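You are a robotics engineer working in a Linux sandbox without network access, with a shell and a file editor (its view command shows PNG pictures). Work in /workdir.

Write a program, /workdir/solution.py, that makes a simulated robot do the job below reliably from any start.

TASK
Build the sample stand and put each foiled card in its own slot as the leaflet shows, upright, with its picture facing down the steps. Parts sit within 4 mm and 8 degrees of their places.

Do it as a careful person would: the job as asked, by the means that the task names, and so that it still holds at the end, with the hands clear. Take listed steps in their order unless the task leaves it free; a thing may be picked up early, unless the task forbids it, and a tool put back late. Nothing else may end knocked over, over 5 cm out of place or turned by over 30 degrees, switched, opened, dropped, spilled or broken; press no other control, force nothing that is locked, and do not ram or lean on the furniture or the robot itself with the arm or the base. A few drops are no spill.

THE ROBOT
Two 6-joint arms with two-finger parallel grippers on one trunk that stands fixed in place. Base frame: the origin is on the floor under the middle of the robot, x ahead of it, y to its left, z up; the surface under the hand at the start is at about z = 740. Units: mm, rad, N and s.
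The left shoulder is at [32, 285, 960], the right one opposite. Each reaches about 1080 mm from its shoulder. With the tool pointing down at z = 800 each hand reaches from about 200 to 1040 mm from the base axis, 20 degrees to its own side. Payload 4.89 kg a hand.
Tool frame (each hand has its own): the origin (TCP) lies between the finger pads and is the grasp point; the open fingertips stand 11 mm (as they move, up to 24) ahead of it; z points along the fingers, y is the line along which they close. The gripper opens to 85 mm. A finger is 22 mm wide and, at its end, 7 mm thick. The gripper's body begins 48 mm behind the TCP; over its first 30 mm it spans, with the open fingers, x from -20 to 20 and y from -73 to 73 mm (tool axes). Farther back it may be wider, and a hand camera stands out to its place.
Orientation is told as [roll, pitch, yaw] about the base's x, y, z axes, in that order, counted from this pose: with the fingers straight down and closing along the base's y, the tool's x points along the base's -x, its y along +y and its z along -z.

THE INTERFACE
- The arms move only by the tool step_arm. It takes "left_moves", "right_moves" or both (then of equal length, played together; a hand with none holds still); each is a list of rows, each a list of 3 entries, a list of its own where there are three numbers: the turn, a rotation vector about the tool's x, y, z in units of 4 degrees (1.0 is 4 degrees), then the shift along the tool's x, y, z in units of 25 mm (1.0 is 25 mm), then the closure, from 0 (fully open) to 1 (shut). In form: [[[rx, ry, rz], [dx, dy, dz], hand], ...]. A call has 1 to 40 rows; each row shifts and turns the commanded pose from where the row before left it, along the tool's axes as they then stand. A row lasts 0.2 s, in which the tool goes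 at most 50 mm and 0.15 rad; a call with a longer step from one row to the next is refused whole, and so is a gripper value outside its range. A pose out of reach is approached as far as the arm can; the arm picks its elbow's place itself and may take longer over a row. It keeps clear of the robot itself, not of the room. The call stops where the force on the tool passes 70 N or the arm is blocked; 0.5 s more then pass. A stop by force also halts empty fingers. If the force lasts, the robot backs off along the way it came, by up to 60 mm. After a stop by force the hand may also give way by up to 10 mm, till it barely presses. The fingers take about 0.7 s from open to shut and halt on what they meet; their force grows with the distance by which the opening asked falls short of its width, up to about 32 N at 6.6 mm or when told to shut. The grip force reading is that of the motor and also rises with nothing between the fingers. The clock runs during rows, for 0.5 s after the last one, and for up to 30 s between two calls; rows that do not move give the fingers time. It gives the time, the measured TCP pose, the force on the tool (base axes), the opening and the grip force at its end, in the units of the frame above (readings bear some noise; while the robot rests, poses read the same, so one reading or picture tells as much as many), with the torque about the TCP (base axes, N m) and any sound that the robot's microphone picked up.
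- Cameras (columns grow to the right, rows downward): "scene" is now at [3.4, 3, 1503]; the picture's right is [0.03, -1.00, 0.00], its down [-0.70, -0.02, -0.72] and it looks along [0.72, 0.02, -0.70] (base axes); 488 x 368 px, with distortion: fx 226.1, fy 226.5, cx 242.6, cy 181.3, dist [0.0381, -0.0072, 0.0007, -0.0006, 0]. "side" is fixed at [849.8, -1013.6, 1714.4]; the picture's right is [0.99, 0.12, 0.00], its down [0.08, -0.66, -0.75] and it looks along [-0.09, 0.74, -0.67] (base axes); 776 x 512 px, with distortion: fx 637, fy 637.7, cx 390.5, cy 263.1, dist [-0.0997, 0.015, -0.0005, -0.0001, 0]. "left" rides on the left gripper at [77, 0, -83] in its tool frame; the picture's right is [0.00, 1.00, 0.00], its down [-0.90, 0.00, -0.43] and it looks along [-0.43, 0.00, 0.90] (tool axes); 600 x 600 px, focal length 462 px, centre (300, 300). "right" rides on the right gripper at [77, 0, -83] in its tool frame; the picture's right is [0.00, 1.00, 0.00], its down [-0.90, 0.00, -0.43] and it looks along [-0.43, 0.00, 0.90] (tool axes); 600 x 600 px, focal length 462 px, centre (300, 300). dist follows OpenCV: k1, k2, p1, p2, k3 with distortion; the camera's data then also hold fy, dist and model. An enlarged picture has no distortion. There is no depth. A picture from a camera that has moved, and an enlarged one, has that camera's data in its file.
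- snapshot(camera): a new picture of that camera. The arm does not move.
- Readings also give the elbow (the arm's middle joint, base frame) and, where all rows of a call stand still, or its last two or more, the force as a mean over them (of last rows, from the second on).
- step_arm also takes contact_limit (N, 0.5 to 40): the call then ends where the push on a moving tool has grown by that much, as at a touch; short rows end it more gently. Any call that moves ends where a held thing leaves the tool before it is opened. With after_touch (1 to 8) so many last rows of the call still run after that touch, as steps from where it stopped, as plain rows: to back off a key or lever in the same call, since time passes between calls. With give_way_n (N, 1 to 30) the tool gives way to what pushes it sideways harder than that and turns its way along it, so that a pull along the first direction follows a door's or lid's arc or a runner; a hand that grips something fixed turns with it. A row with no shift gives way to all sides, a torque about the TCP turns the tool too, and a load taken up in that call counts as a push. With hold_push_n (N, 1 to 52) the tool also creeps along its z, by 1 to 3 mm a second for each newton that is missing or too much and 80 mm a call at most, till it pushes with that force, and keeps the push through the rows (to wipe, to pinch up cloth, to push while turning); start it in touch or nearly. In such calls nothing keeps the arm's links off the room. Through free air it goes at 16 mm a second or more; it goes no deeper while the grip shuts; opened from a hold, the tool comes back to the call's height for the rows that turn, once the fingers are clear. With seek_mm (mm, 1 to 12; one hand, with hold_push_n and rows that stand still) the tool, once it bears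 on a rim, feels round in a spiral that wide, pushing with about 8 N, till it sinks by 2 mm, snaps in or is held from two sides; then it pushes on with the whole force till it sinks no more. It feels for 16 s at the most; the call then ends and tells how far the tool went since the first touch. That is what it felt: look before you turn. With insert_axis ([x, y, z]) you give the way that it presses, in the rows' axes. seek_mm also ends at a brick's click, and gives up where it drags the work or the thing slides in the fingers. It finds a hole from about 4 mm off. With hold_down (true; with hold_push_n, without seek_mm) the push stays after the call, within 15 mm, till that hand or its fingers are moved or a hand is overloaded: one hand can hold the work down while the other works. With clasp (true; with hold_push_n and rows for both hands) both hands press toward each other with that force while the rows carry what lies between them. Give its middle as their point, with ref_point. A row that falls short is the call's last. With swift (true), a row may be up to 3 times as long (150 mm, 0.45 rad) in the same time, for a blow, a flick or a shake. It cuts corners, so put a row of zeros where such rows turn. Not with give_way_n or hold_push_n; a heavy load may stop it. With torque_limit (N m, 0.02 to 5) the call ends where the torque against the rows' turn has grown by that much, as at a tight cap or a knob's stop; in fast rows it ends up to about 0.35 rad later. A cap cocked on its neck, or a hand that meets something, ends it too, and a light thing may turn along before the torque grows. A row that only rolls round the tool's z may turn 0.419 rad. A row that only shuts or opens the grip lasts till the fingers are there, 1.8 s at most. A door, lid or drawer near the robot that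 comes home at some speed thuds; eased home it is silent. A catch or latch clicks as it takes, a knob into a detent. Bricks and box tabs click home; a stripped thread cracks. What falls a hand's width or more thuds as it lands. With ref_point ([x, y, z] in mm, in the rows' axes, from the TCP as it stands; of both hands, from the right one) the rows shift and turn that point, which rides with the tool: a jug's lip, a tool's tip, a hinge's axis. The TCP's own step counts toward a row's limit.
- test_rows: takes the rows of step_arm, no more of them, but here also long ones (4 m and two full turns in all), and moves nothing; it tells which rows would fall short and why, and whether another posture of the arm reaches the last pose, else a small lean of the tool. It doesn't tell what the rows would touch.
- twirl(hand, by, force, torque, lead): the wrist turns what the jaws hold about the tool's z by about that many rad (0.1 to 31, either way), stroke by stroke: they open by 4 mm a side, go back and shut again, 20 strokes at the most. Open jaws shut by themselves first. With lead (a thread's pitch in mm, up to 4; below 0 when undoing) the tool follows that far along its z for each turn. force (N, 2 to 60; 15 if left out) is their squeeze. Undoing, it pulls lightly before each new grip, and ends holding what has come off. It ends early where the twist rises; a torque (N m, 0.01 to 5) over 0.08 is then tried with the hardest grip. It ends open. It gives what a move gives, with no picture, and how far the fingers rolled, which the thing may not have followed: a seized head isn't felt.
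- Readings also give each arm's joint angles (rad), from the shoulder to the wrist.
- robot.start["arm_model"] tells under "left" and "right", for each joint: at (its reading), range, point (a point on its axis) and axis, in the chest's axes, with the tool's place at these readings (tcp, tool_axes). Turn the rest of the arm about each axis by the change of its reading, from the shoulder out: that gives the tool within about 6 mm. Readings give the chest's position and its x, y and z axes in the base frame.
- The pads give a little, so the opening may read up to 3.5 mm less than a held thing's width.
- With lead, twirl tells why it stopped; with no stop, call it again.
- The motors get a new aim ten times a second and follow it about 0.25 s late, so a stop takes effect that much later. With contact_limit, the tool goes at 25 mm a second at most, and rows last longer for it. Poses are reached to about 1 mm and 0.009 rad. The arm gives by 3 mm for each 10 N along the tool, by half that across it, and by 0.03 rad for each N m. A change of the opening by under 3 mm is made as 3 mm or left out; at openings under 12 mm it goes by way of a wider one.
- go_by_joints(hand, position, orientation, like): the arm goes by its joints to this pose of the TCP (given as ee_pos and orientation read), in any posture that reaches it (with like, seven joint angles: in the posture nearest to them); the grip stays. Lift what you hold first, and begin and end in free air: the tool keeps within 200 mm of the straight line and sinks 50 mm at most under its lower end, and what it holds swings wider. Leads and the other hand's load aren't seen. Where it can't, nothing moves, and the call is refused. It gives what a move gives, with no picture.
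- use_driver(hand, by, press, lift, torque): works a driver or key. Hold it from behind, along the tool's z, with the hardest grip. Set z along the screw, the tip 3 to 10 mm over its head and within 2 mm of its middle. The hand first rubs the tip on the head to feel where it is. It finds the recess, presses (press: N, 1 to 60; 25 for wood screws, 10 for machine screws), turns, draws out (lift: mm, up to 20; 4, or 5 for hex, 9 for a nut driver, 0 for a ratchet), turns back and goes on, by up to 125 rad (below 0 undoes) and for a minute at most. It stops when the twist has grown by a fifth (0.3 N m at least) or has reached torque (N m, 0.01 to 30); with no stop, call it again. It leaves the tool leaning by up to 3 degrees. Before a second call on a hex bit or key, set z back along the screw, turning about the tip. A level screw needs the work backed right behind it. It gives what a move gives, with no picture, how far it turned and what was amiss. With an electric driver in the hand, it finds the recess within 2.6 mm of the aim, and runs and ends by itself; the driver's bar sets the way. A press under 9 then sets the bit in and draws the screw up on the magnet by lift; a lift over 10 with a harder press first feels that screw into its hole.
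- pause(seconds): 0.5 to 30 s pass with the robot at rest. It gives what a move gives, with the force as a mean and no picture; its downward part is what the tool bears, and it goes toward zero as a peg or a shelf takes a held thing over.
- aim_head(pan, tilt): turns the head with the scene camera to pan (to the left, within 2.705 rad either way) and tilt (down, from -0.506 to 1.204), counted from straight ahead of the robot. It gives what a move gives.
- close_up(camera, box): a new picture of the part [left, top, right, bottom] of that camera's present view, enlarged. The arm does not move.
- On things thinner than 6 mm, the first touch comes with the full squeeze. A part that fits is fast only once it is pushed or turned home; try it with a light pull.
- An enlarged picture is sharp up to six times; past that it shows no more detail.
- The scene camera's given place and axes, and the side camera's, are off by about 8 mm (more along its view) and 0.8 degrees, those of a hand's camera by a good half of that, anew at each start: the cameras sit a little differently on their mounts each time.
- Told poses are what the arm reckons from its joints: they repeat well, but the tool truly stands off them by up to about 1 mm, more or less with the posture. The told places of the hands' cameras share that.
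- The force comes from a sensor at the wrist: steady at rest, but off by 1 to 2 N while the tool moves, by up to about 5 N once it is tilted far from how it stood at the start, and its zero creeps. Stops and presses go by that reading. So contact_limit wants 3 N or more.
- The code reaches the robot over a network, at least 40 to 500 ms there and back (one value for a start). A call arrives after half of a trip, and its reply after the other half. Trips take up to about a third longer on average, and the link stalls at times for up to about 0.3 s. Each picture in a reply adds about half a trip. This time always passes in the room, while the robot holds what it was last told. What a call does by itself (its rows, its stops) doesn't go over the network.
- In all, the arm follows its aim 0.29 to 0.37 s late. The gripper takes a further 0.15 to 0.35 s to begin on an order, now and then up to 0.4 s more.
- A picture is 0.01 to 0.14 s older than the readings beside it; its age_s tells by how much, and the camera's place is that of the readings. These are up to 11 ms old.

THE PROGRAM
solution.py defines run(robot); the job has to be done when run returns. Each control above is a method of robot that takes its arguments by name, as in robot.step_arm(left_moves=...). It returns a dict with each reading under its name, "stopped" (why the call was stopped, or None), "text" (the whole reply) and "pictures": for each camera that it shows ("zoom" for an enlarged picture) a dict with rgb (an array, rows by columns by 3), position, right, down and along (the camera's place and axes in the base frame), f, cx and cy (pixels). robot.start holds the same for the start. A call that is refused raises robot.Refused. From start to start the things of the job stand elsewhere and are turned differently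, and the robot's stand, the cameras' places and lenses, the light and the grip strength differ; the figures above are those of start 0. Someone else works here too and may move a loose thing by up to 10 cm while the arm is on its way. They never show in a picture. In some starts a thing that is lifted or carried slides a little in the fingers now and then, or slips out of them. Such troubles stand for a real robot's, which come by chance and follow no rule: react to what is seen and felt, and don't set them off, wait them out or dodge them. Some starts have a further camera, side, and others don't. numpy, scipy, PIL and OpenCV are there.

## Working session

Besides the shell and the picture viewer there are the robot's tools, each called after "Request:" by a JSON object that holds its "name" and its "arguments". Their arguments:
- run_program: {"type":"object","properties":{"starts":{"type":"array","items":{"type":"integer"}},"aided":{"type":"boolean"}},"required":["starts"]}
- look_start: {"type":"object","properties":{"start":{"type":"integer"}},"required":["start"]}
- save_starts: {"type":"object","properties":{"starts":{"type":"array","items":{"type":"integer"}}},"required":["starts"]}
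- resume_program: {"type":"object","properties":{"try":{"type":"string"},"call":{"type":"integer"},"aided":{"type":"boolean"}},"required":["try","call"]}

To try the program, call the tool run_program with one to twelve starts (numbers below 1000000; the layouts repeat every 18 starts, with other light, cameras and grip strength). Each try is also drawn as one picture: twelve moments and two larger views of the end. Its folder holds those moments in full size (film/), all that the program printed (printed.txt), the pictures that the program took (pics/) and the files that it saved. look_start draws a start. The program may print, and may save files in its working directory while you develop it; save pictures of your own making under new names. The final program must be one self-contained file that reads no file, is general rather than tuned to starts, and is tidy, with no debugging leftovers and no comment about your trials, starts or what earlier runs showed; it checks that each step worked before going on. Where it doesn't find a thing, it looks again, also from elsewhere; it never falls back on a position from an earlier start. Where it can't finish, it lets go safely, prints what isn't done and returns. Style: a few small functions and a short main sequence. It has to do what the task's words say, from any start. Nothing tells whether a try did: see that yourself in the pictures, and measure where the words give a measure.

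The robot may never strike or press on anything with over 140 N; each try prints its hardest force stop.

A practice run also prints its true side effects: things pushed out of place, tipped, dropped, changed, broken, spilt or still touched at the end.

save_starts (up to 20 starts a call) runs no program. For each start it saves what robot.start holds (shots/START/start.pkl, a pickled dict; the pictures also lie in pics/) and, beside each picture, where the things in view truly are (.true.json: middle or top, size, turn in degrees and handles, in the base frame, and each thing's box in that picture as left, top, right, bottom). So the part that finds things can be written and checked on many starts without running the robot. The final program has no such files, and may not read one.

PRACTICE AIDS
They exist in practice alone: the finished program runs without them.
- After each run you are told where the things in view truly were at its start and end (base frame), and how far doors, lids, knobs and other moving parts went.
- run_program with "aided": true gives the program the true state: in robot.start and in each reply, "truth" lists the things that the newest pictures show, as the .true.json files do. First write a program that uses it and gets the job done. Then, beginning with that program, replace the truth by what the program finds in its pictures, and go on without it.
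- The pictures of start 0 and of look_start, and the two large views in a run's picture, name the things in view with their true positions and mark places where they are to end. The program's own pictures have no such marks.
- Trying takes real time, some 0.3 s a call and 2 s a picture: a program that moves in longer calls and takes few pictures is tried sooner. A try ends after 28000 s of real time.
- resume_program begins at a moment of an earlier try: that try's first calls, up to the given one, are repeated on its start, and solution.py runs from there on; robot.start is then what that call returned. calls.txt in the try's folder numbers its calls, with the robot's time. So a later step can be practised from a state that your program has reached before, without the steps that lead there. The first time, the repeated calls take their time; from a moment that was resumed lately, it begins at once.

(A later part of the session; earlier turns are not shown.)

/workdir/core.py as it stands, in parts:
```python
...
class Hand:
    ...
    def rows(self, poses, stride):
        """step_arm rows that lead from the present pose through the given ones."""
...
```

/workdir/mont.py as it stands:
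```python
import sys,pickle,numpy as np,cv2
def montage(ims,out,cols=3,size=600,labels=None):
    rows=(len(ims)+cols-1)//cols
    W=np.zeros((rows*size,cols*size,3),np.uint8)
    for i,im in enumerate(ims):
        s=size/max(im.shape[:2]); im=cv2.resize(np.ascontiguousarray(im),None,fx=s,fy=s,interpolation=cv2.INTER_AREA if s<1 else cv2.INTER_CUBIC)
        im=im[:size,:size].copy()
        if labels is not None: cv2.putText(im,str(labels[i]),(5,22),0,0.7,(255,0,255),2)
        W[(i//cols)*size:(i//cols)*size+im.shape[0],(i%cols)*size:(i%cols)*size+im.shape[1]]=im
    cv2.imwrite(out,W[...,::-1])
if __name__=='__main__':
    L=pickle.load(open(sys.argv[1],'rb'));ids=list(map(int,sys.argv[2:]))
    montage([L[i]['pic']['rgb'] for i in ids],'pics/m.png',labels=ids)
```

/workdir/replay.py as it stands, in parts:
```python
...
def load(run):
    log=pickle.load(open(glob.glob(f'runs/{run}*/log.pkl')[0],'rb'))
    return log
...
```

```bash
cd /workdir && sed -n 790,1115p core.py; cat devhook.py; cat ed.py
```

```text
        fresh = (pose for pose in itertools.islice(proposals(cells, shape, [bench.board, bench.plinth]), 30)
                 if not overlaps(pose, shape, [t for t in bench.things if t is not bench.board]))
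        shares, missing = {}, count - sum(t.shape is shape for t in bench.things)
        for pose in itertools.chain([t.pose for t in before if t.shape is shape], fresh):
            if sum(share > SURE for share in shares.values()) == missing:
                break
            thing, share = identify(bench, views, shape, pose)
            if share > 0.55 and not overlaps(thing.pose, shape, [t for t in bench.things if t.shape is shape]):
                bench.things.append(thing)
                shares[thing] = share
        for thing in sorted(shares, key=shares.get, reverse=True)[missing:]:
            bench.things.remove(thing)


def find_cards(bench, views):
    """Replaces the loose cards by those that stand in the slots of the rack or the stand, and tells them apart."""
    bench.things = [t for t in bench.things if t not in bench.loose(CARD)]
    places = [place for place in bench.todo() if place[0] is CARD]
    poses = [bench.board.pose @ shift(x, y, 12) @ turn(z=90) for x, y in RACK_SLOTS]
    cards = [Thing(CARD, pose) for pose in poses + [seat(bench, p) for p in places if all(supports(bench, p))]]
    shares = fit(views, bench.things + cards, dict.fromkeys(cards, SLOTTED))
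    cards = [card for card in sorted(cards, key=shares.get, reverse=True) if shares[card] > 0.45][:len(places)]
    bench.things += cards
    label_cards(views, cards, [wanted(place) for place in places], bench.things)


def overview(bench):
    return bench.watch(np.array([830, 0, TABLE_Z]), 1150)


def rack_views(bench):
    return visit(bench, bench.right, bench.board.pose, [(-20, -265, 220, 0, 0), (-130, -265, 210, 0, 0)])


def survey(bench):
    """Finds the board, the plinth and the parts, and how the cameras sit."""
    for hand in bench.hands:
        bench.move(hand, *next(paths(hand, hand.pose, hand.home)))
    whole = overview(bench)
    bench.board, bench.plinth = bench.things = find_board_and_plinth(whole)
    fit([whole], bench.things, dict.fromkeys(bench.things, (20, 20, 0.01, 0.01, 0.01, 4)), reaches=(25, 8, 3))
    left = calibrate(bench, bench.left)
    left += visit(bench, bench.left, bench.board.pose, [(-60, 200, 290, 0, -15), (-130, 310, 260, 0, 0)])
    right, rack = calibrate(bench, bench.right), rack_views(bench)
    fit(left + right + rack, bench.things, {bench.board: (20, 20, 3, 0.05, 0.05, 3)}, reaches=(30, 8, 3, 0))
    find_cards(bench, rack)
    fit([whole], bench.things, {whole.mount: (8, 8, 8, 1, 1, 1)}, [bench.board, bench.plinth], (60, 15, 5))
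    find_parts(bench, left + right + [whole])
    fit([whole], bench.things, {whole.mount: (3, 3, 3, 0.3, 0.3, 0.3)}, bench.things)
    bench.head, bench.surveyed = whole.mount.pose, True


def inspect(bench):
    """Looks at the stand from the front and strikes off the topmost parts that do not sit in their places."""
    views = visit(bench, bench.right, bench.plinth.pose, [(-150, -20, 250, 0, 25)])
    park(bench, *bench.hands)
    views.append(bench.watch(apply(bench.plinth.pose, (0, 0, 70)), 380))
    loose = {t: SLOTTED if t.shape is CARD else STANDING for t in (bench.plinth, *bench.built.values())}
    shares = fit(views, bench.things, {**loose, views[-1].mount: HEAD})
    bearing = [thing for place in bench.built for thing in supports(bench, place)]
    bench.built = {place: part for place, part in bench.built.items()
                   if part in bearing or seated(bench, place, part, shares[part])}
    return views


def look_again(bench):
    """Checks the stand and finds the loose parts anew."""
    views = inspect(bench)
    if any(place[0] is not CARD for place in bench.todo()):
        views += visit(bench, bench.left, bench.board.pose,
                       [(-130, 310, 260, 0, 0), (-60, 200, 290, 0, -15), (-40, 120, 280, -90, 0)])
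        views += visit(bench, bench.right, bench.board.pose, [(-40, -140, 280, 90, 0)])
        park(bench, *bench.hands)
        find_parts(bench, views + [overview(bench)])
    else:
        find_cards(bench, views + rack_views(bench))


# ---------------------------------------------------------------- choosing a grip

# For each shape the places (x, z) that the fingertips may reach down to, the best first.
HOLDS = {CHEEK: [(10, 24)], RAIL: [(x, 3) for x in (0, 30, -30, 60, -60, 100, -100)],
         CARD: [(0, z) for z in (19, 28, 38, 50)]}


def holds(shape):
    """Tool poses in a shape's frame that hold it by its flat sides, each with how awkward it is."""
    for (x, z), lean, yaw in itertools.product(HOLDS[shape], np.arange(-45, 46, 7.5), (0, 180)):
        tips = shift(x, 0, z + 10 * abs(np.sin(np.radians(lean))))
        yield (norm(np.subtract((x, z), HOLDS[shape][0])) ** 2 / 150 + max(lean, -2 * lean) / 3,
               tips @ turn(z=yaw) @ turn(y=-lean) @ DOWN @ shift(z=-fingertip(shape.size[1])))


def resting(part):
    """The poses that a part may be gripped as: a rail may be reversed, and rolls square in the closing fingers."""
    if part.shape is not RAIL:
        return [(0, part.pose)]
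    return [(2 * abs(roll), part.pose @ turn(z=yaw) @ shift(z=9) @ turn(x=roll) @ shift(z=abs(roll) / 3.3 - 9))
            for yaw in (0, 180) for roll in (0, 10, -10, 20, -20)]


def opening_for(part, tool):
    """An opening of the fingers that clears the part when the tool is at this pose."""
    return max(14, part.shape.size[1:] @ abs(tool[:3, 1] @ part.pose[:3, 1:3]) + 9)


def plan(bench, part, goal, limit=np.inf):
    """The hand, the hold and the tool's pose at the pick that take a part to a goal with the most to spare."""
    options, poses = [], resting(part)
    for (cost, hold), hand in itertools.product(holds(part.shape), bench.hands):
        at_goal = hand.spare(goal @ hold)
        for extra, pose in poses if at_goal > 5 else ():
            spare = min(at_goal, hand.spare(pose @ hold))
            if spare > 5:
                options.append((cost + extra + max(0, 40 - spare) ** 2 / 30, hand, hold, pose @ hold))
    others = bench.obstacles(skip=[part])
    for cost, hand, hold, tool in sorted(options, key=lambda option: option[0]):
        gripper = gripper_boxes(opening_for(part, tool))
        load = [(np.eye(4), gripper_boxes(part.shape.size[1])), (inv(hold), part.shape.boxes)]
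        if (cost < limit and all(gap(solids([(pose, gripper)]), others) > 1 for pose in (tool, goal @ hold))
                and gap(solids([(hold, gripper)]), solids([(np.eye(4), part.shape.boxes)])) > 2
                and route(hand, shift(z=LIFT) @ tool, shift(z=LIFT) @ goal @ hold, load, others, SAG[part.shape])):
            return hand, hold, tool
    return None


def free_spots(bench, part):
    """Places on the board with room to set a part down."""
    others = bench.obstacles(skip=[part, bench.board], table=False)
    for y, yaw, x in itertools.product((220, 270, 170, 320), (0, 60, 120), (-20, 30, -70)):
        spot = bench.board.pose @ shift(x, y, 12) @ turn(z=yaw)
        if apart(spot, part.world())[0] > 50 and gap(solids([(spot, part.shape.boxes)]), others) > 22:
            yield spot


# ---------------------------------------------------------------- picking and placing

def pick(bench, part, hand, hold, tool):
    """Looks at a part from above, grips it and lifts it."""
    park(bench, *(other for other in bench.hands if other is not hand))
    relative, opening = inv(part.pose) @ tool, opening_for(part, tool)
    height = part.shape.size[2] - HOLDS[part.shape][0][1] + 6
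    travel(bench, hand, hand.drawn_in(shift(z=height + 30) @ tool, 5), opening)
    views = [bench.look(hand)]
    if (fit(views, bench.things, {part: SLOTTED}, reaches=(1.5, 0))[part] if part.shape is CARD
            else search(views, bench.things, {part: LYING}, LENGTHWISE)) < 0.35:
        raise Trouble(f"the {part.shape.name} is not where it was")
    tool = part.pose @ relative
    bench.move(hand, shift(z=height) @ tool, stride=15)
    if bench.feel(hand, tool, 3) > 3.5:
        raise Trouble(f"the fingers met something beside the {part.shape.name}")
    bench.grip(hand, 0)
    if not holding(hand, part):
        raise Trouble(f"the {part.shape.name} is not in the grip")
    error = inv(hold) @ inv(tool) @ hand.pose @ hold
    part.pose, part.holder = inv(hold) @ shift(*-error[:3, 3] * (1, 0, 1)), hand
    part.pivot, part.origin, part.grasped = apply(hold, (0, 0, 14)), part.world(), part.pose
    bench.move(hand, shift(z=LIFT) @ hand.pose, stride=8)


def holding(hand, part):
    return -1.5 < hand.opening - part.shape.size[1] < 3


def glance(bench, hand, part):
    return [bench.look(hand), bench.watch(part.world()[:3, 3], 330)]


def find_in_fingers(bench, hand, part, views):
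    """Finds how far a held part has slid or turned since it was gripped."""
    part.pose = part.grasped
    if not holding(hand, part) or search(views, bench.things, {part: SLIDING}, SLID, (8, 3, 0)) < 0.35:
        raise Trouble(f"the {part.shape.name} is not seen in the fingers")


def measure(bench, hand, part, place, earlier):
    """Fits the held part and its supports to new views and to the hand's earlier ones; returns the hand's views."""
    views = earlier + glance(bench, hand, part)
    stand = {**dict.fromkeys(supports(bench, place), STANDING), views[-1].mount: HEAD}
    fit(views, bench.things, stand, reaches=(6, 2.5, 1))
    if not earlier:
        find_in_fingers(bench, hand, part, views)
    fit(views, bench.things, {part: HELD, **stand}, reaches=(0.7, 0) if part.shape is CARD else (2, 0.7, 0))
    views[-2].outdated = part
    return views[:-1]


def nudged(hand, part, goal):
    """The tool's pose, whole millimetres and half degrees away as the arm moves, that sets the part best over a goal."""
    feet = [(x * min(part.shape.size[0] / 2, PEG_SPAN), 0, 0) for x in (-1, 1)]
    needed = np.rint(2 * spin_of(goal @ inv(part.world()))) / 2
    options = []
    for extra in itertools.product((0, -0.5, 0.5), repeat=3):
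        tool = shift(*hand.pose[:3, 3]) @ turn(*needed + extra) @ shift(*-hand.pose[:3, 3]) @ hand.pose
        misses = apply(goal, feet) - apply(tool @ part.pose, feet)
        way = np.rint(misses.mean(0))
        options.append((abs(misses - way)[:, :2].max() + 0.2 * apart(tool @ part.pose, goal)[1], shift(*way) @ tool))
    return min(options, key=lambda option: option[0])[1]


def lower(bench, hand, part, goal):
    """Lowers the held part from just over its place; tells whether it went in rather than landing on the rim."""
    for height in (6, 4, 2):
        bench.feel(hand, nudged(hand, part, shift(z=DEPTH[part.shape] + height) @ goal), 4)

    def sink(height, stride):
        return bench.feel(hand, shift(z=goal[2, 3] + height - part.world()[2, 3]) @ hand.pose, stride)

    if sink(DEPTH[part.shape] - 3, 0.5) < 1.6 and sink(-1, 0.8) < 3.5:
        return True
    if part.shape is CHEEK:
        bench.seek(hand)
    return part.shape is CHEEK and sink(-1, 0.8) < 3.5


def insert(bench, hand, part, place):
    """Measures and lowers until the held part is in its place, aiming a little to each side in later attempts."""
    def above(height):
        return shift(z=DEPTH[part.shape] + height) @ seat(bench, place) @ inv(part.pose)

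    for aside in ((0, 0), (0, 0), (0, 0.6), (0, -0.6), (0.8, 0), (-0.8, 0)):
        back, sag = above(0)[:2, 0], SAG[part.shape]
        travel(bench, hand, hand.drawn_in(shift(*40 * back / norm(back)) @ above(40 + sag / 2), 5), sag=sag)
        views = measure(bench, hand, part, place, [])
        travel(bench, hand, above(22))
        bench.feel(hand, above(8), 4)
        measure(bench, hand, part, place, views)
        if lower(bench, hand, part, seat(bench, place) @ shift(*aside)):
            return
        bench.move(hand, shift(z=25) @ hand.pose, stride=5)
    raise Trouble(f"the {part.shape.name} does not go into its place")


def let_go(bench, hand, part):
    part.pose, part.holder, part.pivot = part.world(), None, np.zeros(3)
    bench.grip(hand, opening_for(part, hand.pose))
    bench.move(hand, hand.drawn_in(shift(z=65) @ hand.pose, 5), stride=12)


def set_down(bench, hand, part, spot):
    """Lowers the held part at a spot until it touches, and lets go."""
    travel(bench, hand, shift(z=LIFT + 15) @ spot @ inv(part.pose), sag=SAG[part.shape])
    find_in_fingers(bench, hand, part, glance(bench, hand, part))
    for height in (22, 18, 15):
        bench.feel(hand, nudged(hand, part, shift(z=height) @ spot), 4)
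    bench.feel(hand, shift(z=-24) @ hand.pose, 0.8)
    let_go(bench, hand, part)
    part.pose = spot


def bring_near(bench, part):
    """Moves a part that is awkward to reach to a free place on the board."""
    for spot in itertools.islice(free_spots(bench, part), 8):
        way = plan(bench, part, spot)
        if way:
            pick(bench, part, *way)
            return set_down(bench, way[0], part, spot)
    raise Trouble(f"no hand can get at the {part.shape.name}")


def fill(bench, place):
    """Takes the right part to a place and checks that it sits there."""
    parts = [part for part in bench.loose(place[0]) if part.label == wanted(place)]
    if not parts:
        raise Trouble(f"the {describe(place)} is not in sight")
    part = min(parts, key=lambda each: each.pose[0, 3])
    if part.shape is not CARD and not plan(bench, part, seat(bench, place), 45):
        bring_near(bench, part)
    way = plan(bench, part, seat(bench, place))
    if not way:
        raise Trouble(f"no hand can take the {describe(place)} to its place")
    hand = way[0]
    pick(bench, part, *way)
    insert(bench, hand, part, place)
    let_go(bench, hand, part)
    views = glance(bench, hand, part)
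    loose = {**dict.fromkeys([part] + supports(bench, place), STANDING), views[-1].mount: HEAD}
    shares = fit(views, bench.things, loose, reaches=(2.5, 1, 0))
    if not seated(bench, place, part, shares[part]):
        raise Trouble(f"the {describe(place)} does not sit right")
    bench.built[place] = part


def retreat(bench):
    """Frees both hands and parks them: what is still held goes back to where it was picked up."""
    for hand in bench.hands:
        for part in [t for t in bench.things if t.holder is hand]:
            if holding(hand, part):
                bench.move(hand, hand.drawn_in(shift(z=LIFT) @ hand.pose, 5), stride=8)
                set_down(bench, hand, part, part.origin)
            else:
                part.pose, part.holder = part.origin, None
        if hand.closure == 1:
            bench.grip(hand, hand.opening + 10)
        if hand.pose[2, 3] < TABLE_Z + 220:
            bench.move(hand, hand.drawn_in(shift(z=70) @ hand.pose, 5), stride=12)
    park(bench, *bench.hands)


def build(bench):
    """Fills the places in the leaflet's order and checks the finished stand."""
    (look_again if bench.surveyed else survey)(bench)
    for place in bench.todo():
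        fill(bench, place)
    inspect(bench)
    if bench.todo():
        raise Trouble(f"the {describe(bench.todo()[0])} is not in its place")


def run(robot):
    bench, setbacks = Bench(robot), []
    while setbacks.count(len(bench.built)) < 4 and len(setbacks) < 15:
        try:
            if setbacks:
                retreat(bench)
            build(bench)
            print("The stand is built and all nine cards are in their slots.")
            return
        except (Trouble, robot.Refused) as trouble:
            print(f"Setback: {trouble}.")
            setbacks.append(len(bench.built))
    try:
        retreat(bench)
    except (Trouble, robot.Refused) as trouble:
        print(f"The hands are not clear: {trouble}.")
    print("Not done:", ", ".join(describe(place) for place in bench.todo()))

# ================= development harness (not part of the final program) =================
import pickle as _pickle, time as _time, traceback as _tb
np.set_printoptions(precision=2, suppress=True, linewidth=170)
class _Rec:
    def __init__(s, robot):
        s._r = robot; s.start = robot.start; s.Refused = robot.Refused; s.log = [('start', {}, s._strip(robot.start))]
    def _strip(s, r):
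        r = dict(r)
        if 'pictures' in r:
            r['pictures'] = {c: {**p, 'rgb': cv2.imencode('.png', np.ascontiguousarray(p['rgb']), [cv2.IMWRITE_PNG_COMPRESSION, 1])[1]} for c, p in r['pictures'].items()}
        return r
    def __getattr__(s, name):
        f = getattr(s._r, name)
        def call(**k):
            r = f(**k); s.log.append((name, k, s._strip(r)))
            if r.get('stopped'): print('   #%d STOP' % (len(s.log) - 1), r['stopped'].replace('the force on the tool changed by as much as was asked', 'touch').split('; the commanded')[0])
            for line in r['text'].splitlines():
                if any(w in line.lower() for w in ('sound', 'heard', 'thud', 'click', 'seek', 'felt')): print('   #%d' % (len(s.log) - 1), line)
            return r
        return call
def _p(pose):
    return '%s %s' % (pose[:3, 3], Rotation.from_matrix(pose[:3, :3]).as_euler('xyz', degrees=True))
_fit = fit; _cur = [None]; _FITHOOK = [None]
_quiet = [0]
_search = search
def search(views, things, loose, *a, **k):
    thing = next(iter(loose)); before = thing.pose; _quiet[0] += 1
    try: out = _search(views, things, loose, *a, **k)
    finally: _quiet[0] -= 1
    d = inv(before @ shift(*thing.pivot)) @ thing.pose @ shift(*thing.pivot)
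    print('   #%d search(%d views) %s%s %.2f d=%s' % (len(_cur[0].log) - 1 if _cur[0] else -1, len(views), thing.shape.name, '*' if thing.holder else '', out, ' '.join('%.2f' % v for v in np.r_[d[:3, 3], spin_of(d)])))
    if _FITHOOK[0]: _FITHOOK[0](views, things, {thing: None}, (), {thing: out})
    return out
_seated = seated
def seated(bench, place, part, share):
    middle = shift(z=part.shape.size[2] / 2); out = _seated(bench, place, part, share)
    print('   SEATED', describe(place), out, '%.2f' % share, '%.2f mm %.2f deg' % apart(part.pose @ middle, seat(bench, place) @ middle), (part.pose @ middle)[:3, 3])
    return out
def fit(views, things, loose, anchors=(), *a, **k):
    if _quiet[0]: return _fit(views, things, loose, anchors, *a, **k)
    before = {t: t.pose for t in loose}
    out = _fit(views, things, loose, anchors, *a, **k)
    txt = []
    for t in loose:
        d = inv(before[t] @ shift(*t.pivot)) @ t.pose @ shift(*t.pivot)
        txt.append('%s%s %.2f d=%s' % (t.shape.name if t.shape else 'cam', '*' if t.holder else '', out.get(t, 0), ' '.join('%.2f' % v for v in np.r_[d[:3, 3], spin_of(d)])))
    if len(txt) > 5: txt = txt[:1] + [' '.join('%.2f' % v for v in out.values())]
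    print('   #%d fit(%d views)' % (len(_cur[0].log) - 1 if _cur[0] else -1, len(views)), ' | '.join(txt))
    if _FITHOOK[0]: _FITHOOK[0](views, things, loose, anchors, out)
    return out
_survey = survey
def survey(bench):
    _survey(bench)
    if isinstance(bench.robot, _Rec): cv2.imwrite('leaflet.png', bench.watch(apply(bench.board.pose, (260, -110, 170)), 330).rgb[..., ::-1].astype(np.uint8))
    else:
        n = len(bench.robot.log)
        if bench.robot.all[n][0] == 'close_up': bench.robot.close_up()
    for h in bench.hands: print('SURVEY mount', h.name, _p(inv(HAND_CAMERA) @ h.mount.pose))
    print('SURVEY head', _p(bench.head))
    for t in bench.things: print('SURVEY', t.shape.name, t.label, _p(t.pose))
_look_again = look_again
def look_again(bench):
    _look_again(bench)
    for t in bench.loose(CHEEK, RAIL, CARD): print('AGAIN', t.shape.name, t.label, _p(t.pose))
_plan = plan
def plan(bench, part, goal, *a, **k):
    out = _plan(bench, part, goal, *a, **k)
    if not out: print('PLAN none'); return out
    if a: return out
    hand, hold, tool = out[:3]
    print('PLAN', part.shape.name, part.label, part.pose[:3, 3], hand.name, 'tool z', tool[:3, 2], 'x', tool[:3, 0], 'hold', hold[:3, 3], 'spare %.0f %.0f' % (hand.spare(tool), hand.spare(goal @ hold)))
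    return out
_feel = Bench.feel
def feel(self, hand, pose, *a, **k):
    z0 = hand.pose[:3, 3]; out = _feel(self, hand, pose, *a, **k); r = _cur[0].log[-1][2]
    print('   #%d feel went %s left %.2f F %s T %s' % (len(_cur[0].log) - 1, hand.pose[:3, 3] - z0, out, r[hand.name + '_contact_force'], r[hand.name + '_torque']), _miss())
    return out
Bench.feel = feel
_grip = Bench.grip
def grip(self, hand, opening):
    _grip(self, hand, opening); r = _cur[0].log[-1][2]
    print('   #%d grip %.0f -> %.1f  %.1f N  F %s' % (len(_cur[0].log) - 1, opening, hand.opening, r[hand.name + '_gripper_force'], r[hand.name + '_contact_force']))
Bench.grip = grip
_nudged = nudged
def nudged(hand, part, goal):
    feet = [(x * min(part.shape.size[0] / 2, PEG_SPAN), 0, 0) for x in (-1, 1)]
    _last[:] = hand, part, goal, feet
    return _nudged(hand, part, goal)
_last = []
def _miss():
    if not _last or not _last[1].holder: return ''
    hand, part, goal, feet = _last
    m = apply(inv(goal) @ part.world(), feet) - feet
    return 'miss %.2f | %.2f %.2f' % (m[0, 0], m[0, 1], m[1, 1])
_run = run
def run(robot):
    rec = _cur[0] = _Rec(robot); t0 = _time.process_time()
    try: _run(rec)
    except Exception: print(_tb.format_exc())
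    finally:
        print('\n' * 3 + ' ' * 2000 + '\ncpu', round(_time.process_time() - t0, 1), 'calls', len(rec.log))
        _pickle.dump(rec.log, open('log.pkl', 'wb'))
class Ed:
    def __init__(s,f='core.py'): s.f=f; s.s=open(f).read()
    def rep(s,a,b,cnt=1):
        assert s.s.count(a)==cnt,(a,s.s.count(a)); s.s=s.s.replace(a,b)
    def between(s,a,b,new):
        i=s.s.index(a); j=s.s.index(b,i) if b else len(s.s); s.s=s.s[:i]+new+s.s[j:]
    def save(s):
        open(s.f,'w').write(s.s); open('solution.py','w').write(open('core.py').read()+open('devhook.py').read())
```

```bash
cd /workdir && cat show.py; cat brief.py; awk '$1>=283' runs/012_start2022/calls.txt | cut -c1-150 | head -60; ls runs/012_start2022 runs/012_start2022/film
```

```text
"""show.py RUN n n n : raw pictures of these calls"""
import sys
from replay import *
log=load(sys.argv[1]);ids=list(map(int,sys.argv[2:]))
if not ids: ids=[i for i,l in enumerate(log) if i and 'pictures' in l[2] and l[2]['pictures']]
ims=[list(dec(log[i][2])['pictures'].values())[0]['rgb'] for i in ids]
c=min(len(ims),4 if len(ims)>6 else 3 if len(ims)>4 else 2)
montage(ims,'pics/m.png',c,{1:1000,2:900,3:660,4:500}[c],ids)
import sys,re
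for run in sys.argv[1:]:
    L=open('runs/'+run+'/printed.txt').read().splitlines();out=[]
    for l in L:
        if l.startswith('PLAN'):
            m=re.search(r'PLAN (\w+).*(left|right) tool z \[(.*?)\]',l)
            out.append('|%s:%s'%(m[1][:2],m[2][0]) if m else '|none')
        elif re.search(r'search\(2 views\) \w+\*',l):
            m=re.search(r'#(\d+).*\* (\S+) d=(.*)',l);d=list(map(float,m[3].split()))
            out.append(m[2][1:]+('(#%s %.0f,%.0f,%.0f)'%(m[1],d[0],d[2],d[4]) if max(map(abs,d))>2.5 else ''))
        elif 'Setback' in l or 'Traceback' in l or 'thud' in l or 'Not done' in l: out.append('\n  !!'+l[:130]+'\n')
        elif 'SEATED' in l and 'False' in l: out.append('\n  '+l+'\n')
        elif 'is built' in l: out.append('DONE')
    print('==',run,' '.join(out))
283 553.2 s close_up
284 556.5 s step_arm
285 556.6 s snapshot
286 558.1 s step_arm
287 563.1 s step_arm
288 564.7 s step_arm
289 566.6 s step_arm
290 569.8 s step_arm
291 571.4 s step_arm
292 573.5 s step_arm
293 577.7 s step_arm
294 582.5 s step_arm
295 582.7 s snapshot
296 586.6 s step_arm
297 586.7 s close_up
298 590.7 s step_arm
299 590.9 s snapshot
300 593.2 s step_arm
301 593.3 s snapshot
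302 596.7 s step_arm
303 599.1 s step_arm
304 602.9 s step_arm
305 603.0 s snapshot
306 606.9 s step_arm
307 607.0 s close_up
308 611.0 s step_arm
309 611.1 s snapshot
310 613.6 s step_arm
311 613.7 s snapshot
312 617.2 s step_arm
313 619.5 s step_arm
314 623.4 s step_arm
315 623.5 s snapshot
316 627.4 s step_arm
317 627.5 s close_up
318 631.3 s step_arm
319 631.5 s snapshot
320 633.8 s step_arm
321 633.9 s snapshot
322 637.0 s step_arm
323 639.4 s step_arm
runs/012_start2022:
calls.txt
film
film.png
leaflet.png
log.pkl
pics
printed.txt
solution.py

runs/012_start2022/film:
00_0s.png
01_26s.png
02_81s.png
03_104s.png
04_136s.png
05_175s.png
06_225s.png
07_278s.png
08_350s.png
09_415s.png
10_524s.png
11_639s.png
```

```bash
cd /workdir && python3 show.py 012_start2022 295 297 299 301
```

```text
(no output)
```

View /workdir/pics/m.png

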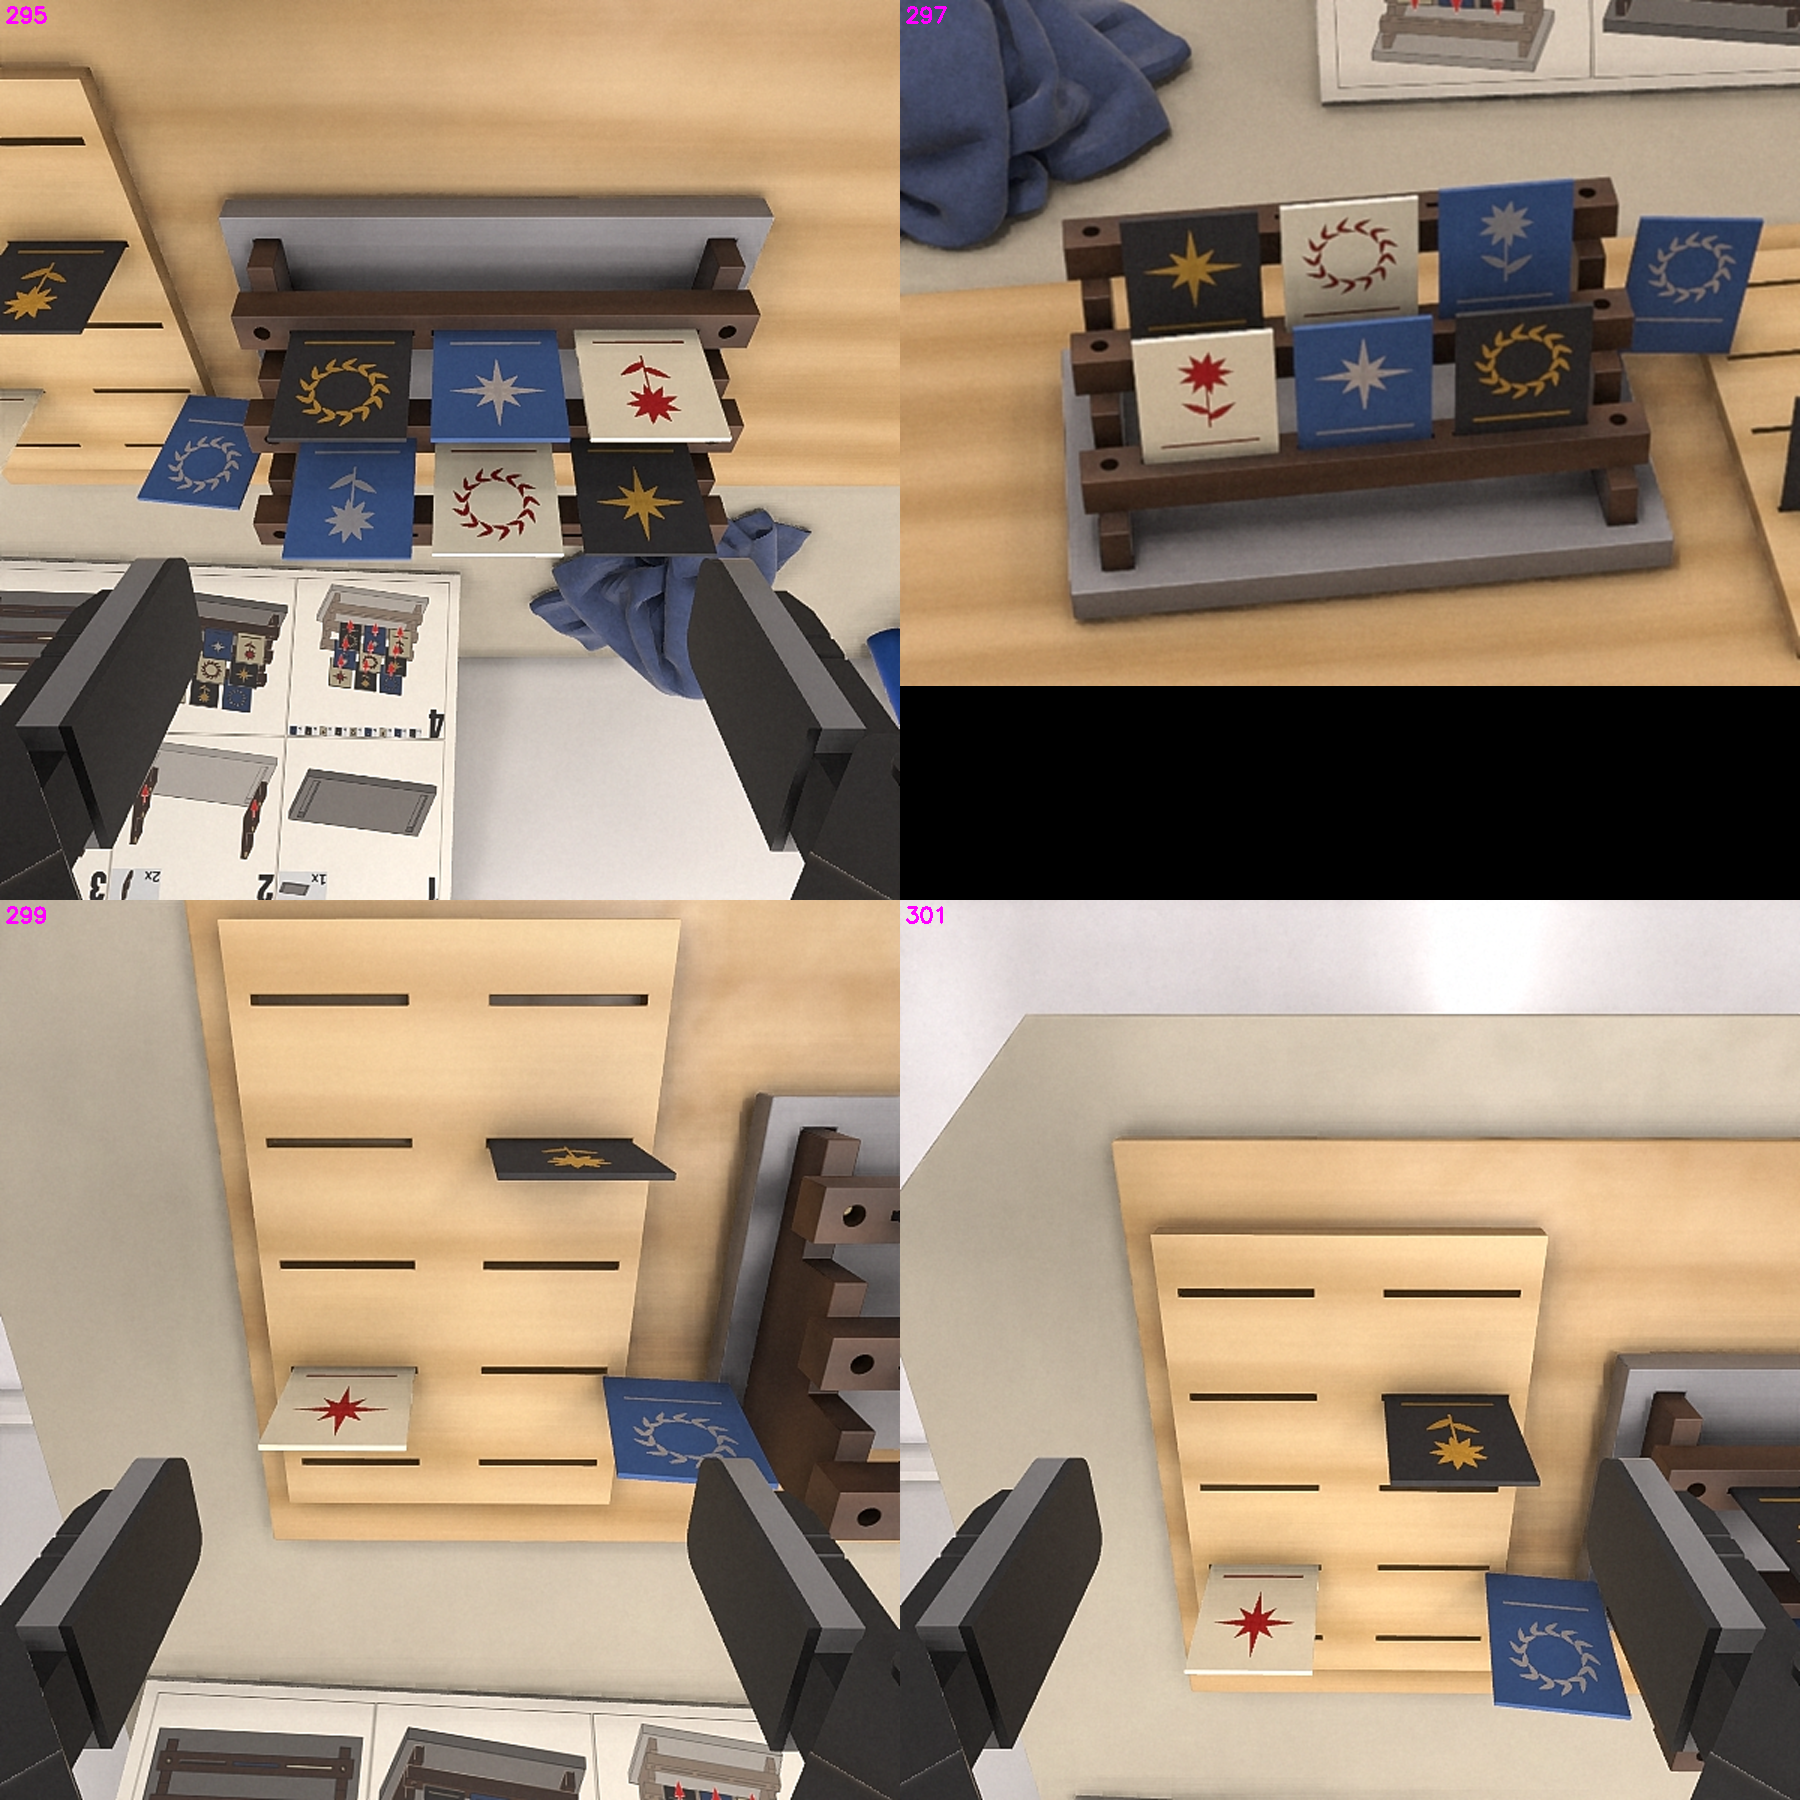

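```bash
cd /workdir && cat replay.py; ls runs | tr '\n' ' '; cat tslip.py
```

```text
"""replay.py RUN [fit numbers to draw]: runs core.py on the recorded replies"""
import sys,pickle,glob,numpy as np,cv2
from mont import montage
class End(BaseException): pass
def load(run):
    log=pickle.load(open(glob.glob(f'runs/{run}*/log.pkl')[0],'rb'))
    return log
def dec(r):
    r=dict(r)
    if 'pictures' in r: r['pictures']={c:{**p,'rgb':cv2.imdecode(p['rgb'],1)} for c,p in r['pictures'].items()}
    return r
class Replay:
    Refused=ValueError
    def __init__(s,log,stop=10**9): s.all=log;s.log=[log[0]];s.start=dec(log[0][2]);s.stop=stop
    def __getattr__(s,name):
        def call(**k):
            i=len(s.log)
            if i>=len(s.all) or i>s.stop or s.all[i][0]!=name: print('replay ends at',i,name);raise End
            s.log.append(s.all[i]);return dec(s.all[i][2])
        return call
def module(src=None):
    G={};exec(compile(src or open('core.py').read()+open('devhook.py').read(),'core','exec'),G);return G
def overlay(G,view,things,show=None,k=1.5):
    im=cv2.resize(view.rgb.astype(np.uint8),None,fx=k,fy=k,interpolation=cv2.INTER_CUBIC)
    sight=G['clear_edges'](view,things)
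    for t in things:
        if len(sight[t])==0 or (show is not None and t not in show):continue
        _,px,_=G['edge_lines'](view,t,sight[t]);m=G['match_edges'](view,t,sight[t],0)
        ok=set(m[0][abs(G['edge_terms'](view,t,m,[])[0])<1])
        for i,u in zip(sight[t],px):
            cv2.circle(im,tuple((((u+.5)*k-.5)*16).astype(int).tolist()),14,(0,255,0) if i in ok else (255,0,0),-1,cv2.LINE_AA,4)
    return im
if __name__=='__main__':
    own='-own' in sys.argv
    args=[a for a in sys.argv[1:] if a!='-own']
    G=module(open(glob.glob(f'runs/{args[0]}*/solution.py')[0]).read() if own else None);want=list(map(int,args[1:]));ims={}
    rb=Replay(load(args[0]),max(want) if want else 10**9);G['_cur'][0]=rb
    def hook(views,things,loose,anchors,out):
        n=len(rb.log)-1
        if n in want: ims[n]=[overlay(G,v,things,list(out)) for v in views]
    G['_FITHOOK'][0]=hook
    try:G['_run'](rb)
    except End:pass
    finally:
        if ims: montage([i for n in ims for i in ims[n]],'pics/m.png',min(3,sum(map(len,ims.values()))),660,[n for n in ims for i in ims[n]])
002_start0 003_start0 004_start0 004_start14 004_start8 006_start9 007_start9 008_start14 008_start2 008_start5 008_start8 009_start5 010_start100 010_start101 010_start102 010_start103 010_start105 010_start106 010_start107 010_start5 011_start100 011_start102 011_start106 011_start107 011_start5 012_start2016 012_start2017 012_start2018 012_start2019 012_start2020 012_start2021 012_start2022 012_start2023 012_start2024 012_start2025 import sys
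from replay import *
def show(run,a,b):
    log=load(run)
    print('==',run)
    for i in range(a,b+1):
        n,k,r=log[i]
        if n!='step_arm': print(i,n,k.get('camera'));continue
        h='left' if 'left_moves' in k else 'right';rows=k[h+'_moves']
        print(i,h,len(rows),'t',r['t'],r[h+'_ee_pos'],'w',r[h+'_gripper_width'],'gf',r[h+'_gripper_force'],'F',r[h+'_contact_force'],(r['stopped'] or '')[:50])
show('010_start5',138,143);show('010_start5',250,257);show('010_start106',128,133);show('008_start5',241,245)
print(load('010_start5')[256][2]['text'])
```

```bash
cd /workdir && cat > tdrop.py <<'E'
import sys,glob,os
from replay import *
for d in sorted(glob.glob('runs/*')):
    if not os.path.exists(d+'/log.pkl') or d.split('/')[1]<sys.argv[1]: continue
    log=pickle.load(open(d+'/log.pkl','rb'));last={}
    for i,(n,k,r) in enumerate(log):
        if n!='step_arm':continue
        h='left' if 'left_moves' in k else 'right';rows=k[h+'_moves']
        if rows[-1][2]==1 and last.get(h,(0,))[0]!=1: last[h]=(1,i,r['t'],np.array(r[h+'_ee_pos']),r[h+'_gripper_width'])
        if rows[-1][2]!=1: last[h]=(0,)
        if r['stopped'] and 'left the tool' in r['stopped']:
            _,j,t,p,w=last[h]
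            print(d[5:],'#%d (+%d) w %.1f dt %.1f moved'%(i,i-j,w,r['t']-t),np.round(np.array(r[h+'_ee_pos'])-p),len(rows),r['stopped'][:90],'THUD' if 'thud' in r['text'] else '')
E
python3 tdrop.py 000; python3 brief.py $(ls runs | grep -E '^01[012]') | cut -c1-420
```

```text
== 010_start100 |ch:r 
  !!Setback: the cheek is not where it was.
 |ch:r 
  !!Setback: the cheek is not where it was.
 |ch:r 
  !!Setback: the cheek is not where it was.
 |ch:r 
  !!Setback: the cheek is not where it was.
 
  !!Not done: right cheek, left cheek, rail of step 1, rail of step 2, rail of step 3, cream flower card of step 1, blue star card of 

== 010_start101 |ch:l .88(#35 1,-6,1) .87 |ch:l .94 .90 |ra:l .86 .87 |ra:l .88 .89 |ra:r .89 .82 |ca:r .90 .85 |ca:r .87 .86 |ca:r .81 .89 |ca:r .93 .95 |ca:r .87 .85 |ca:r .79(#248 -15,0,-1) .91 |ca:r .89 .90 |ca:r .86 .89 |ca:r .87 .89 DONE
== 010_start102 |ch:r .92 .91 |ch:l .88 .72(#61 0,-8,2) |ra:l .83 .84 |ra:r .95 .94 |ra:r .90 .94 |ca:r .68 .64 .70 .73 .70 .71 .70 .70 .71 .72 .81 .72 
  !!Setback: the card does not go into its place.
 
  !!Setback: the cream flower card of step 1 is not in sight.
 
  !!Setback: the cream flower card of step 1 is not in sight.
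 
  !!Setback: the cream flower card of step 1 is not in sight.
 
  !!Not done: cream flower card of step 1, blue star card of step 1, black wreath card of step 1, black star card of step 2, cream wre

== 010_start103 |ch:l .75 .86 |ch:l .93 .90 |ra:l .90 .87 |ra:r .88 .94 |ra:r .78 .79 |ca:r .91 .87 
     SEATED cream flower card of step 1 False 0.50 3.91 mm 0.71 deg [815.2   17.33 833.74]
 
  !!Setback: the cream flower card of step 1 does not sit right.
 |ca:l .76 .93 |ca:r .80(#195 -15,-0,0) .87 |ca:r .88 .90 |ca:r .74(#237 -11,0,-0) .89(#241 1,-7,-0) |ca:r .82 .84 |ca:r .92 .88 |ca:r .60 .72(#304 8,-2,-2) .71(#312 18,0,1) .84 |ca:r .89 .93(#337 2,-6,0) |ca:r .85 .84 DONE
== 010_start105 |ch:r .92 .90 |ch:l .77 .78(#62 0,-5,3) |ra:l .83 .85 |ra:r .93 .95 |ra:r .92 .95 |ca:r .75(#143 -11,-3,0) .81 |ca:r .79 .85 .87 .80 |ca:r .77 .82 |ca:r .83 .83 |ca:r .78 .76 |ca:r .80(#260 1,-3,0) .75 |ca:r .80 .82 |ca:r .81 .84 |ca:r .72 .81 DONE
== 010_start106 |ch:l .79 .80 |ch:l .94 .90 |ra:l .91 .85 .85 .90 |ra:l .94 .92 |ra:l 
  !!Setback: the left hand was stopped: stopped in row 6 (left hand): the held thing left the tool; the commanded pose is now the meas
 |ra:l .92 .89 |ca:r .90 .85 |ca:r .84 .80 .82 .89 .62(#226 0,-3,0) .83 .76 .86 .77 .91 .82 .87 
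  !!Setback: the card does not go into its place.
 
  !!Setback: the blue star card of step 1 is not in sight.
 
  !!Setback: the blue star card of step 1 is not in sight.
 
  !!Setback: the blue star card of step 1 is not in sight.
 
  !!Not done: blue star card of step 1, black wreath card of step 1, black star card of step 2, cream wreath card of step 2, blue flow

== 010_start107 |ch:l .46 .46 |none |none |none |none |none 
  !!Setback: no hand can get at the cheek.
 |none |none |none |none |none 
  !!Setback: no hand can get at the cheek.
 |none |none |none |none |none |none 
  !!Setback: no hand can get at the cheek.
 |none |none |none |none |none |none 
  !!Setback: no hand can get at the cheek.
 
  !!Not done: left cheek, rail of step 1, rail of step 2, rail of step 3, cream flower card of step 1, blue star card of step 1, black

== 010_start5 |ch:l .86 .92 |ch:l .87 .87 |ra:l .90 .90 |ra:l .89 .91 |ra:l .89 .91 |ca:r 
  !!Setback: the right hand was stopped: stopped in row 6 (right hand): the held thing left the tool; the commanded pose is now the me
 |ca:r .70 .74 .84 .87 |ca:r .92 .89 |ca:r .85 .79 |ca:r .84 .79 |ca:r 
  !!Setback: the right hand was stopped: stopped in row 11 (right hand): the held thing left the tool; the commanded pose is now the m
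 
  !!Setback: the cream wreath card of step 2 is not in sight.
 
  !!Setback: the cream wreath card of step 2 is not in sight.
 
  !!Setback: the cream wreath card of step 2 is not in sight.
 
  !!Not done: cream wreath card of step 2, blue flower card of step 2, blue wreath card of step 3, black flower card of step 3, cream 

== 011_start100 |ch:r .79 |ch:l .80 |ra:r .77 |ra:l .86 |ra:r 
  !!Setback: the rail is not in the grip.
 |ra:r .63 |ca:r .75 |ca:r .72 .81 |ca:r .82 |ca:r .72 |ca:r .79 |ca:r .83 |ca:r .76 |ca:r .76 |ca:r .79 DONE
== 011_start102 |ch:r 
  !!Setback: the cheek is not where it was.
 |ch:r 
  !!Setback: the cheek is not where it was.
 |ch:r 
  !!Setback: the cheek is not where it was.
 |ch:r 
  !!Setback: the cheek is not where it was.
 
  !!Not done: right cheek, left cheek, rail of step 1, rail of step 2, rail of step 3, cream flower card of step 1, blue star card of 

== 011_start106 |ch:l .66 |ch:l .88 |ra:l .87 |ra:l .90 |ra:l .90 |ca:r .83 |ca:r .84 |ca:r .79 |ca:r .77 |ca:r .78 |ca:r .83(#258 0,-6,0) |ca:r .72(#280 0,-5,1) |ca:r .82 |ca:r .76 DONE
== 011_start107 |ch:l .76 |ch:l .82 |ra:l .84 |ra:l .79 |ra:r .89 |ca:r .81 |ca:r .88 |ca:r .83(#191 -1,-19,-0) |ca:r .84 |ca:r .79(#235 0,-34,0) |ca:r .91 |ca:r .83 |ca:r .88 |ca:r .80 
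     SEATED cream star card of step 3 False 0.91 4.09 mm 1.64 deg [ 851.72 -108.34  886.85]
 
  !!Setback: the cream star card of step 3 is not in its place.
 |ca:r .83 DONE
== 011_start5 |ch:l .78 |ch:l .85 |ra:l .88 |ra:r .86 |ra:l .91 |ca:r .81 |ca:r .92 |ca:r .87 |ca:r .86(#214 0,-19,-0) .81(#227 -0,-25,0) |ca:r .85 |ca:r .89 |ca:r .82 |ca:r .83 |ca:r .86 DONE
== 012_start2016 |ch:l .75 |ch:l .85 |ra:l .86 |ra:l 
  !!Setback: the left hand was stopped: stopped in row 6 (left hand): the held thing left the tool; the commanded pose is now the meas
 |ra:l .52(#127 8,1,-0) 
     SEATED rail of step 2 False 0.15 3.74 mm 1.19 deg [816.48 -45.3  823.65]
 
  !!Setback: the rail of step 2 does not sit right.
 |ra:l .90 .80(#178 1,-1,9) .28(#190 2,-9,1) 
  !!Setback: the rail is not seen in the fingers.
 .80(#194 2,-1,18) |ra:l .91 .80(#238 1,1,8) .25(#250 -1,-1,6) 
  !!Setback: the rail is not seen in the fingers.
 .75(#254 3,-0,17) 
  !!Not done: rail of step 2, rail of step 3, cream flower card of step 1, blue star card of step 1, black wreath card of step 1, blac

== 012_start2017 |ch:l .83 |ch:l .76 |ra:l .83 |ra:l .90 |ra:l .89 |ca:r .73 |ca:r .69(#170 -1,3,-0) |ca:r .73 |ca:r .77 |ca:r .61 .61 |ca:r .78 |ca:r .82(#292 -2,3,-0) |ca:r .76 |ca:r .72 .71 DONE
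== 012_start2018 |ch:l .43 |ch:l .81 |ra:l .79 |ra:l .91 |ra:r .86 |ca:r .68 |ca:r .80 |ca:r .82 |ca:r .81 |ca:r .69 |ca:r .79 |ca:r .73 |ca:r .75 |ca:r .66 DONE
== 012_start2019 |ch:l .79 |ch:l .87 |ra:l .88 |ra:l .88 |ra:r .91 |ca:r .65 |ca:r .73 |ca:r .76 |ca:r .79 |ca:r .58 |ca:r .77 |ca:r .78 |ca:r .81 |ca:r .72 DONE
== 012_start2020 |ch:l .74 |ch:l .84 |ra:l .89 |ra:l .85 |ra:l .87 |ca:r .66 |ca:r .77 |ca:l .84 |ca:r .67 .67 |ca:r .70(#248 -0,-4,0) |ca:r .80 |ca:r .72 |ca:l .81 |ca:r .73 .76 DONE
== 012_start2021 |ch:l .81 |ch:l .85 |ra:l .84 |ra:r .85 |ra:l .77 |ca:r .81 |ca:r .87 |ca:r .80 |ca:r .80 |ca:r .74 |ca:r .84 |ca:r .79 |ca:r .86 |ca:r .81 DONE
== 012_start2022 |ch:r .84 |ch:l .74 |ra:l .86 |ra:r .92 |ra:r .74 .75 |ca:r .82 |ca:r .86 |ca:r .85 |ca:r .82(#226 -0,3,0) |ca:r .86 |ca:r .88 |ca:r 
  !!Setback: the right hand was stopped: stopped in row 13 (right hand): the held thing left the tool; the commanded pose is now the m
 
  !!Setback: the blue wreath card of step 3 is not in sight.
 
  !!Setback: the blue wreath card of step 3 is not in sight.
 
  !!Setback: the blue wreath card of step 3 is not in sight.
 
  !!Not done: blue wreath card of step 3, black flower card of step 3, cream star card of step 3

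== 012_start2023 |ch:l .75 |ch:l .69 .62(#72 0,1,4) |ra:l .75 .74 .74 |ra:l .86 |ra:l .77 |ca:r .86 |ca:r .87 |ca:r .86 |ca:r .88(#253 -0,3,0) |ca:r .77 |ca:r .90 |ca:r .88 |ca:r .86 |ca:r .78 DONE
== 012_start2024 |ch:l .78 |ch:l .74 |ra:l .84 |ra:l .85 |none |ra:l .43(#125 -0,-6,3) |ra:r .86 |ca:r .72 |ca:r .78 |ca:r .86 |ca:r .81 |ca:r .77 |ca:r .83 |ca:r .76 |ca:r .87 |ca:r .72 .68(#352 0,-4,0) DONE
== 012_start2025 |ch:l 
  !!Setback: the left hand was stopped: stopped in row 5 (left hand): the held thing left the tool; the commanded pose is now the meas
 |ch:l .65(#60 2,-3,2) |ch:l .69 |ra:l .75(#108 -3,-0,-0) |ra:r .94 |ra:l 
  !!   #152 heard: thud
 
  !!Setback: the left hand was stopped: stopped in row 7 (left hand): the held thing left the tool; the commanded pose is now the meas
 |ra:l .80(#179 5,2,1) |ca:r .60 |ca:r .78 |ca:r .81 |ca:r .86 |ca:r .68 |ca:r .80 |ca:r .72(#334 -0,-4,1) |ca:r .89 |ca:r .65 DONETraceback (most recent call last):
  File "/workdir/tdrop.py", line 6, in <module>
    for i,(n,k,r) in enumerate(log):
          ^^^^^^^
ValueError: too many values to unpack (expected 3)
```

```bash
cd /workdir && python3 tdrop.py 007
```

```text
008_start5 #245 (+1) w 2.5 dt 1.8 moved [ 0. -0. 35.] 6 stopped in row 6 (right hand): the held thing left the tool; the commanded pose is now the 
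010_start106 #132 (+1) w 20.1 dt 1.6 moved [-0.  0. 35.] 6 stopped in row 6 (left hand): the held thing left the tool; the commanded pose is now the  
010_start5 #142 (+1) w 2.5 dt 2.1 moved [-0.  0. 35.] 6 stopped in row 6 (right hand): the held thing left the tool; the commanded pose is now the 
010_start5 #256 (+2) w 2.5 dt 4.9 moved [-89. 161. 123.] 12 stopped in row 11 (right hand): the held thing left the tool; the commanded pose is now th 
012_start2016 #100 (+1) w 20.0 dt 1.6 moved [-1.  0. 34.] 6 stopped in row 6 (left hand): the held thing left the tool; the commanded pose is now the  
012_start2022 #290 (+2) w 2.3 dt 5.1 moved [ 54. 133. 165.] 18 stopped in row 13 (right hand): the held thing left the tool; the commanded pose is now th 
012_start2025 #33 (+2) w 12.0 dt 3.3 moved [ 11. -94.  63.] 19 stopped in row 5 (left hand): the held thing left the tool; the commanded pose is now the  
012_start2025 #152 (+2) w 19.9 dt 3.8 moved [ 14. -60. 141.] 17 stopped in row 7 (left hand): the held thing left the tool; the commanded pose is now the  THUD
```

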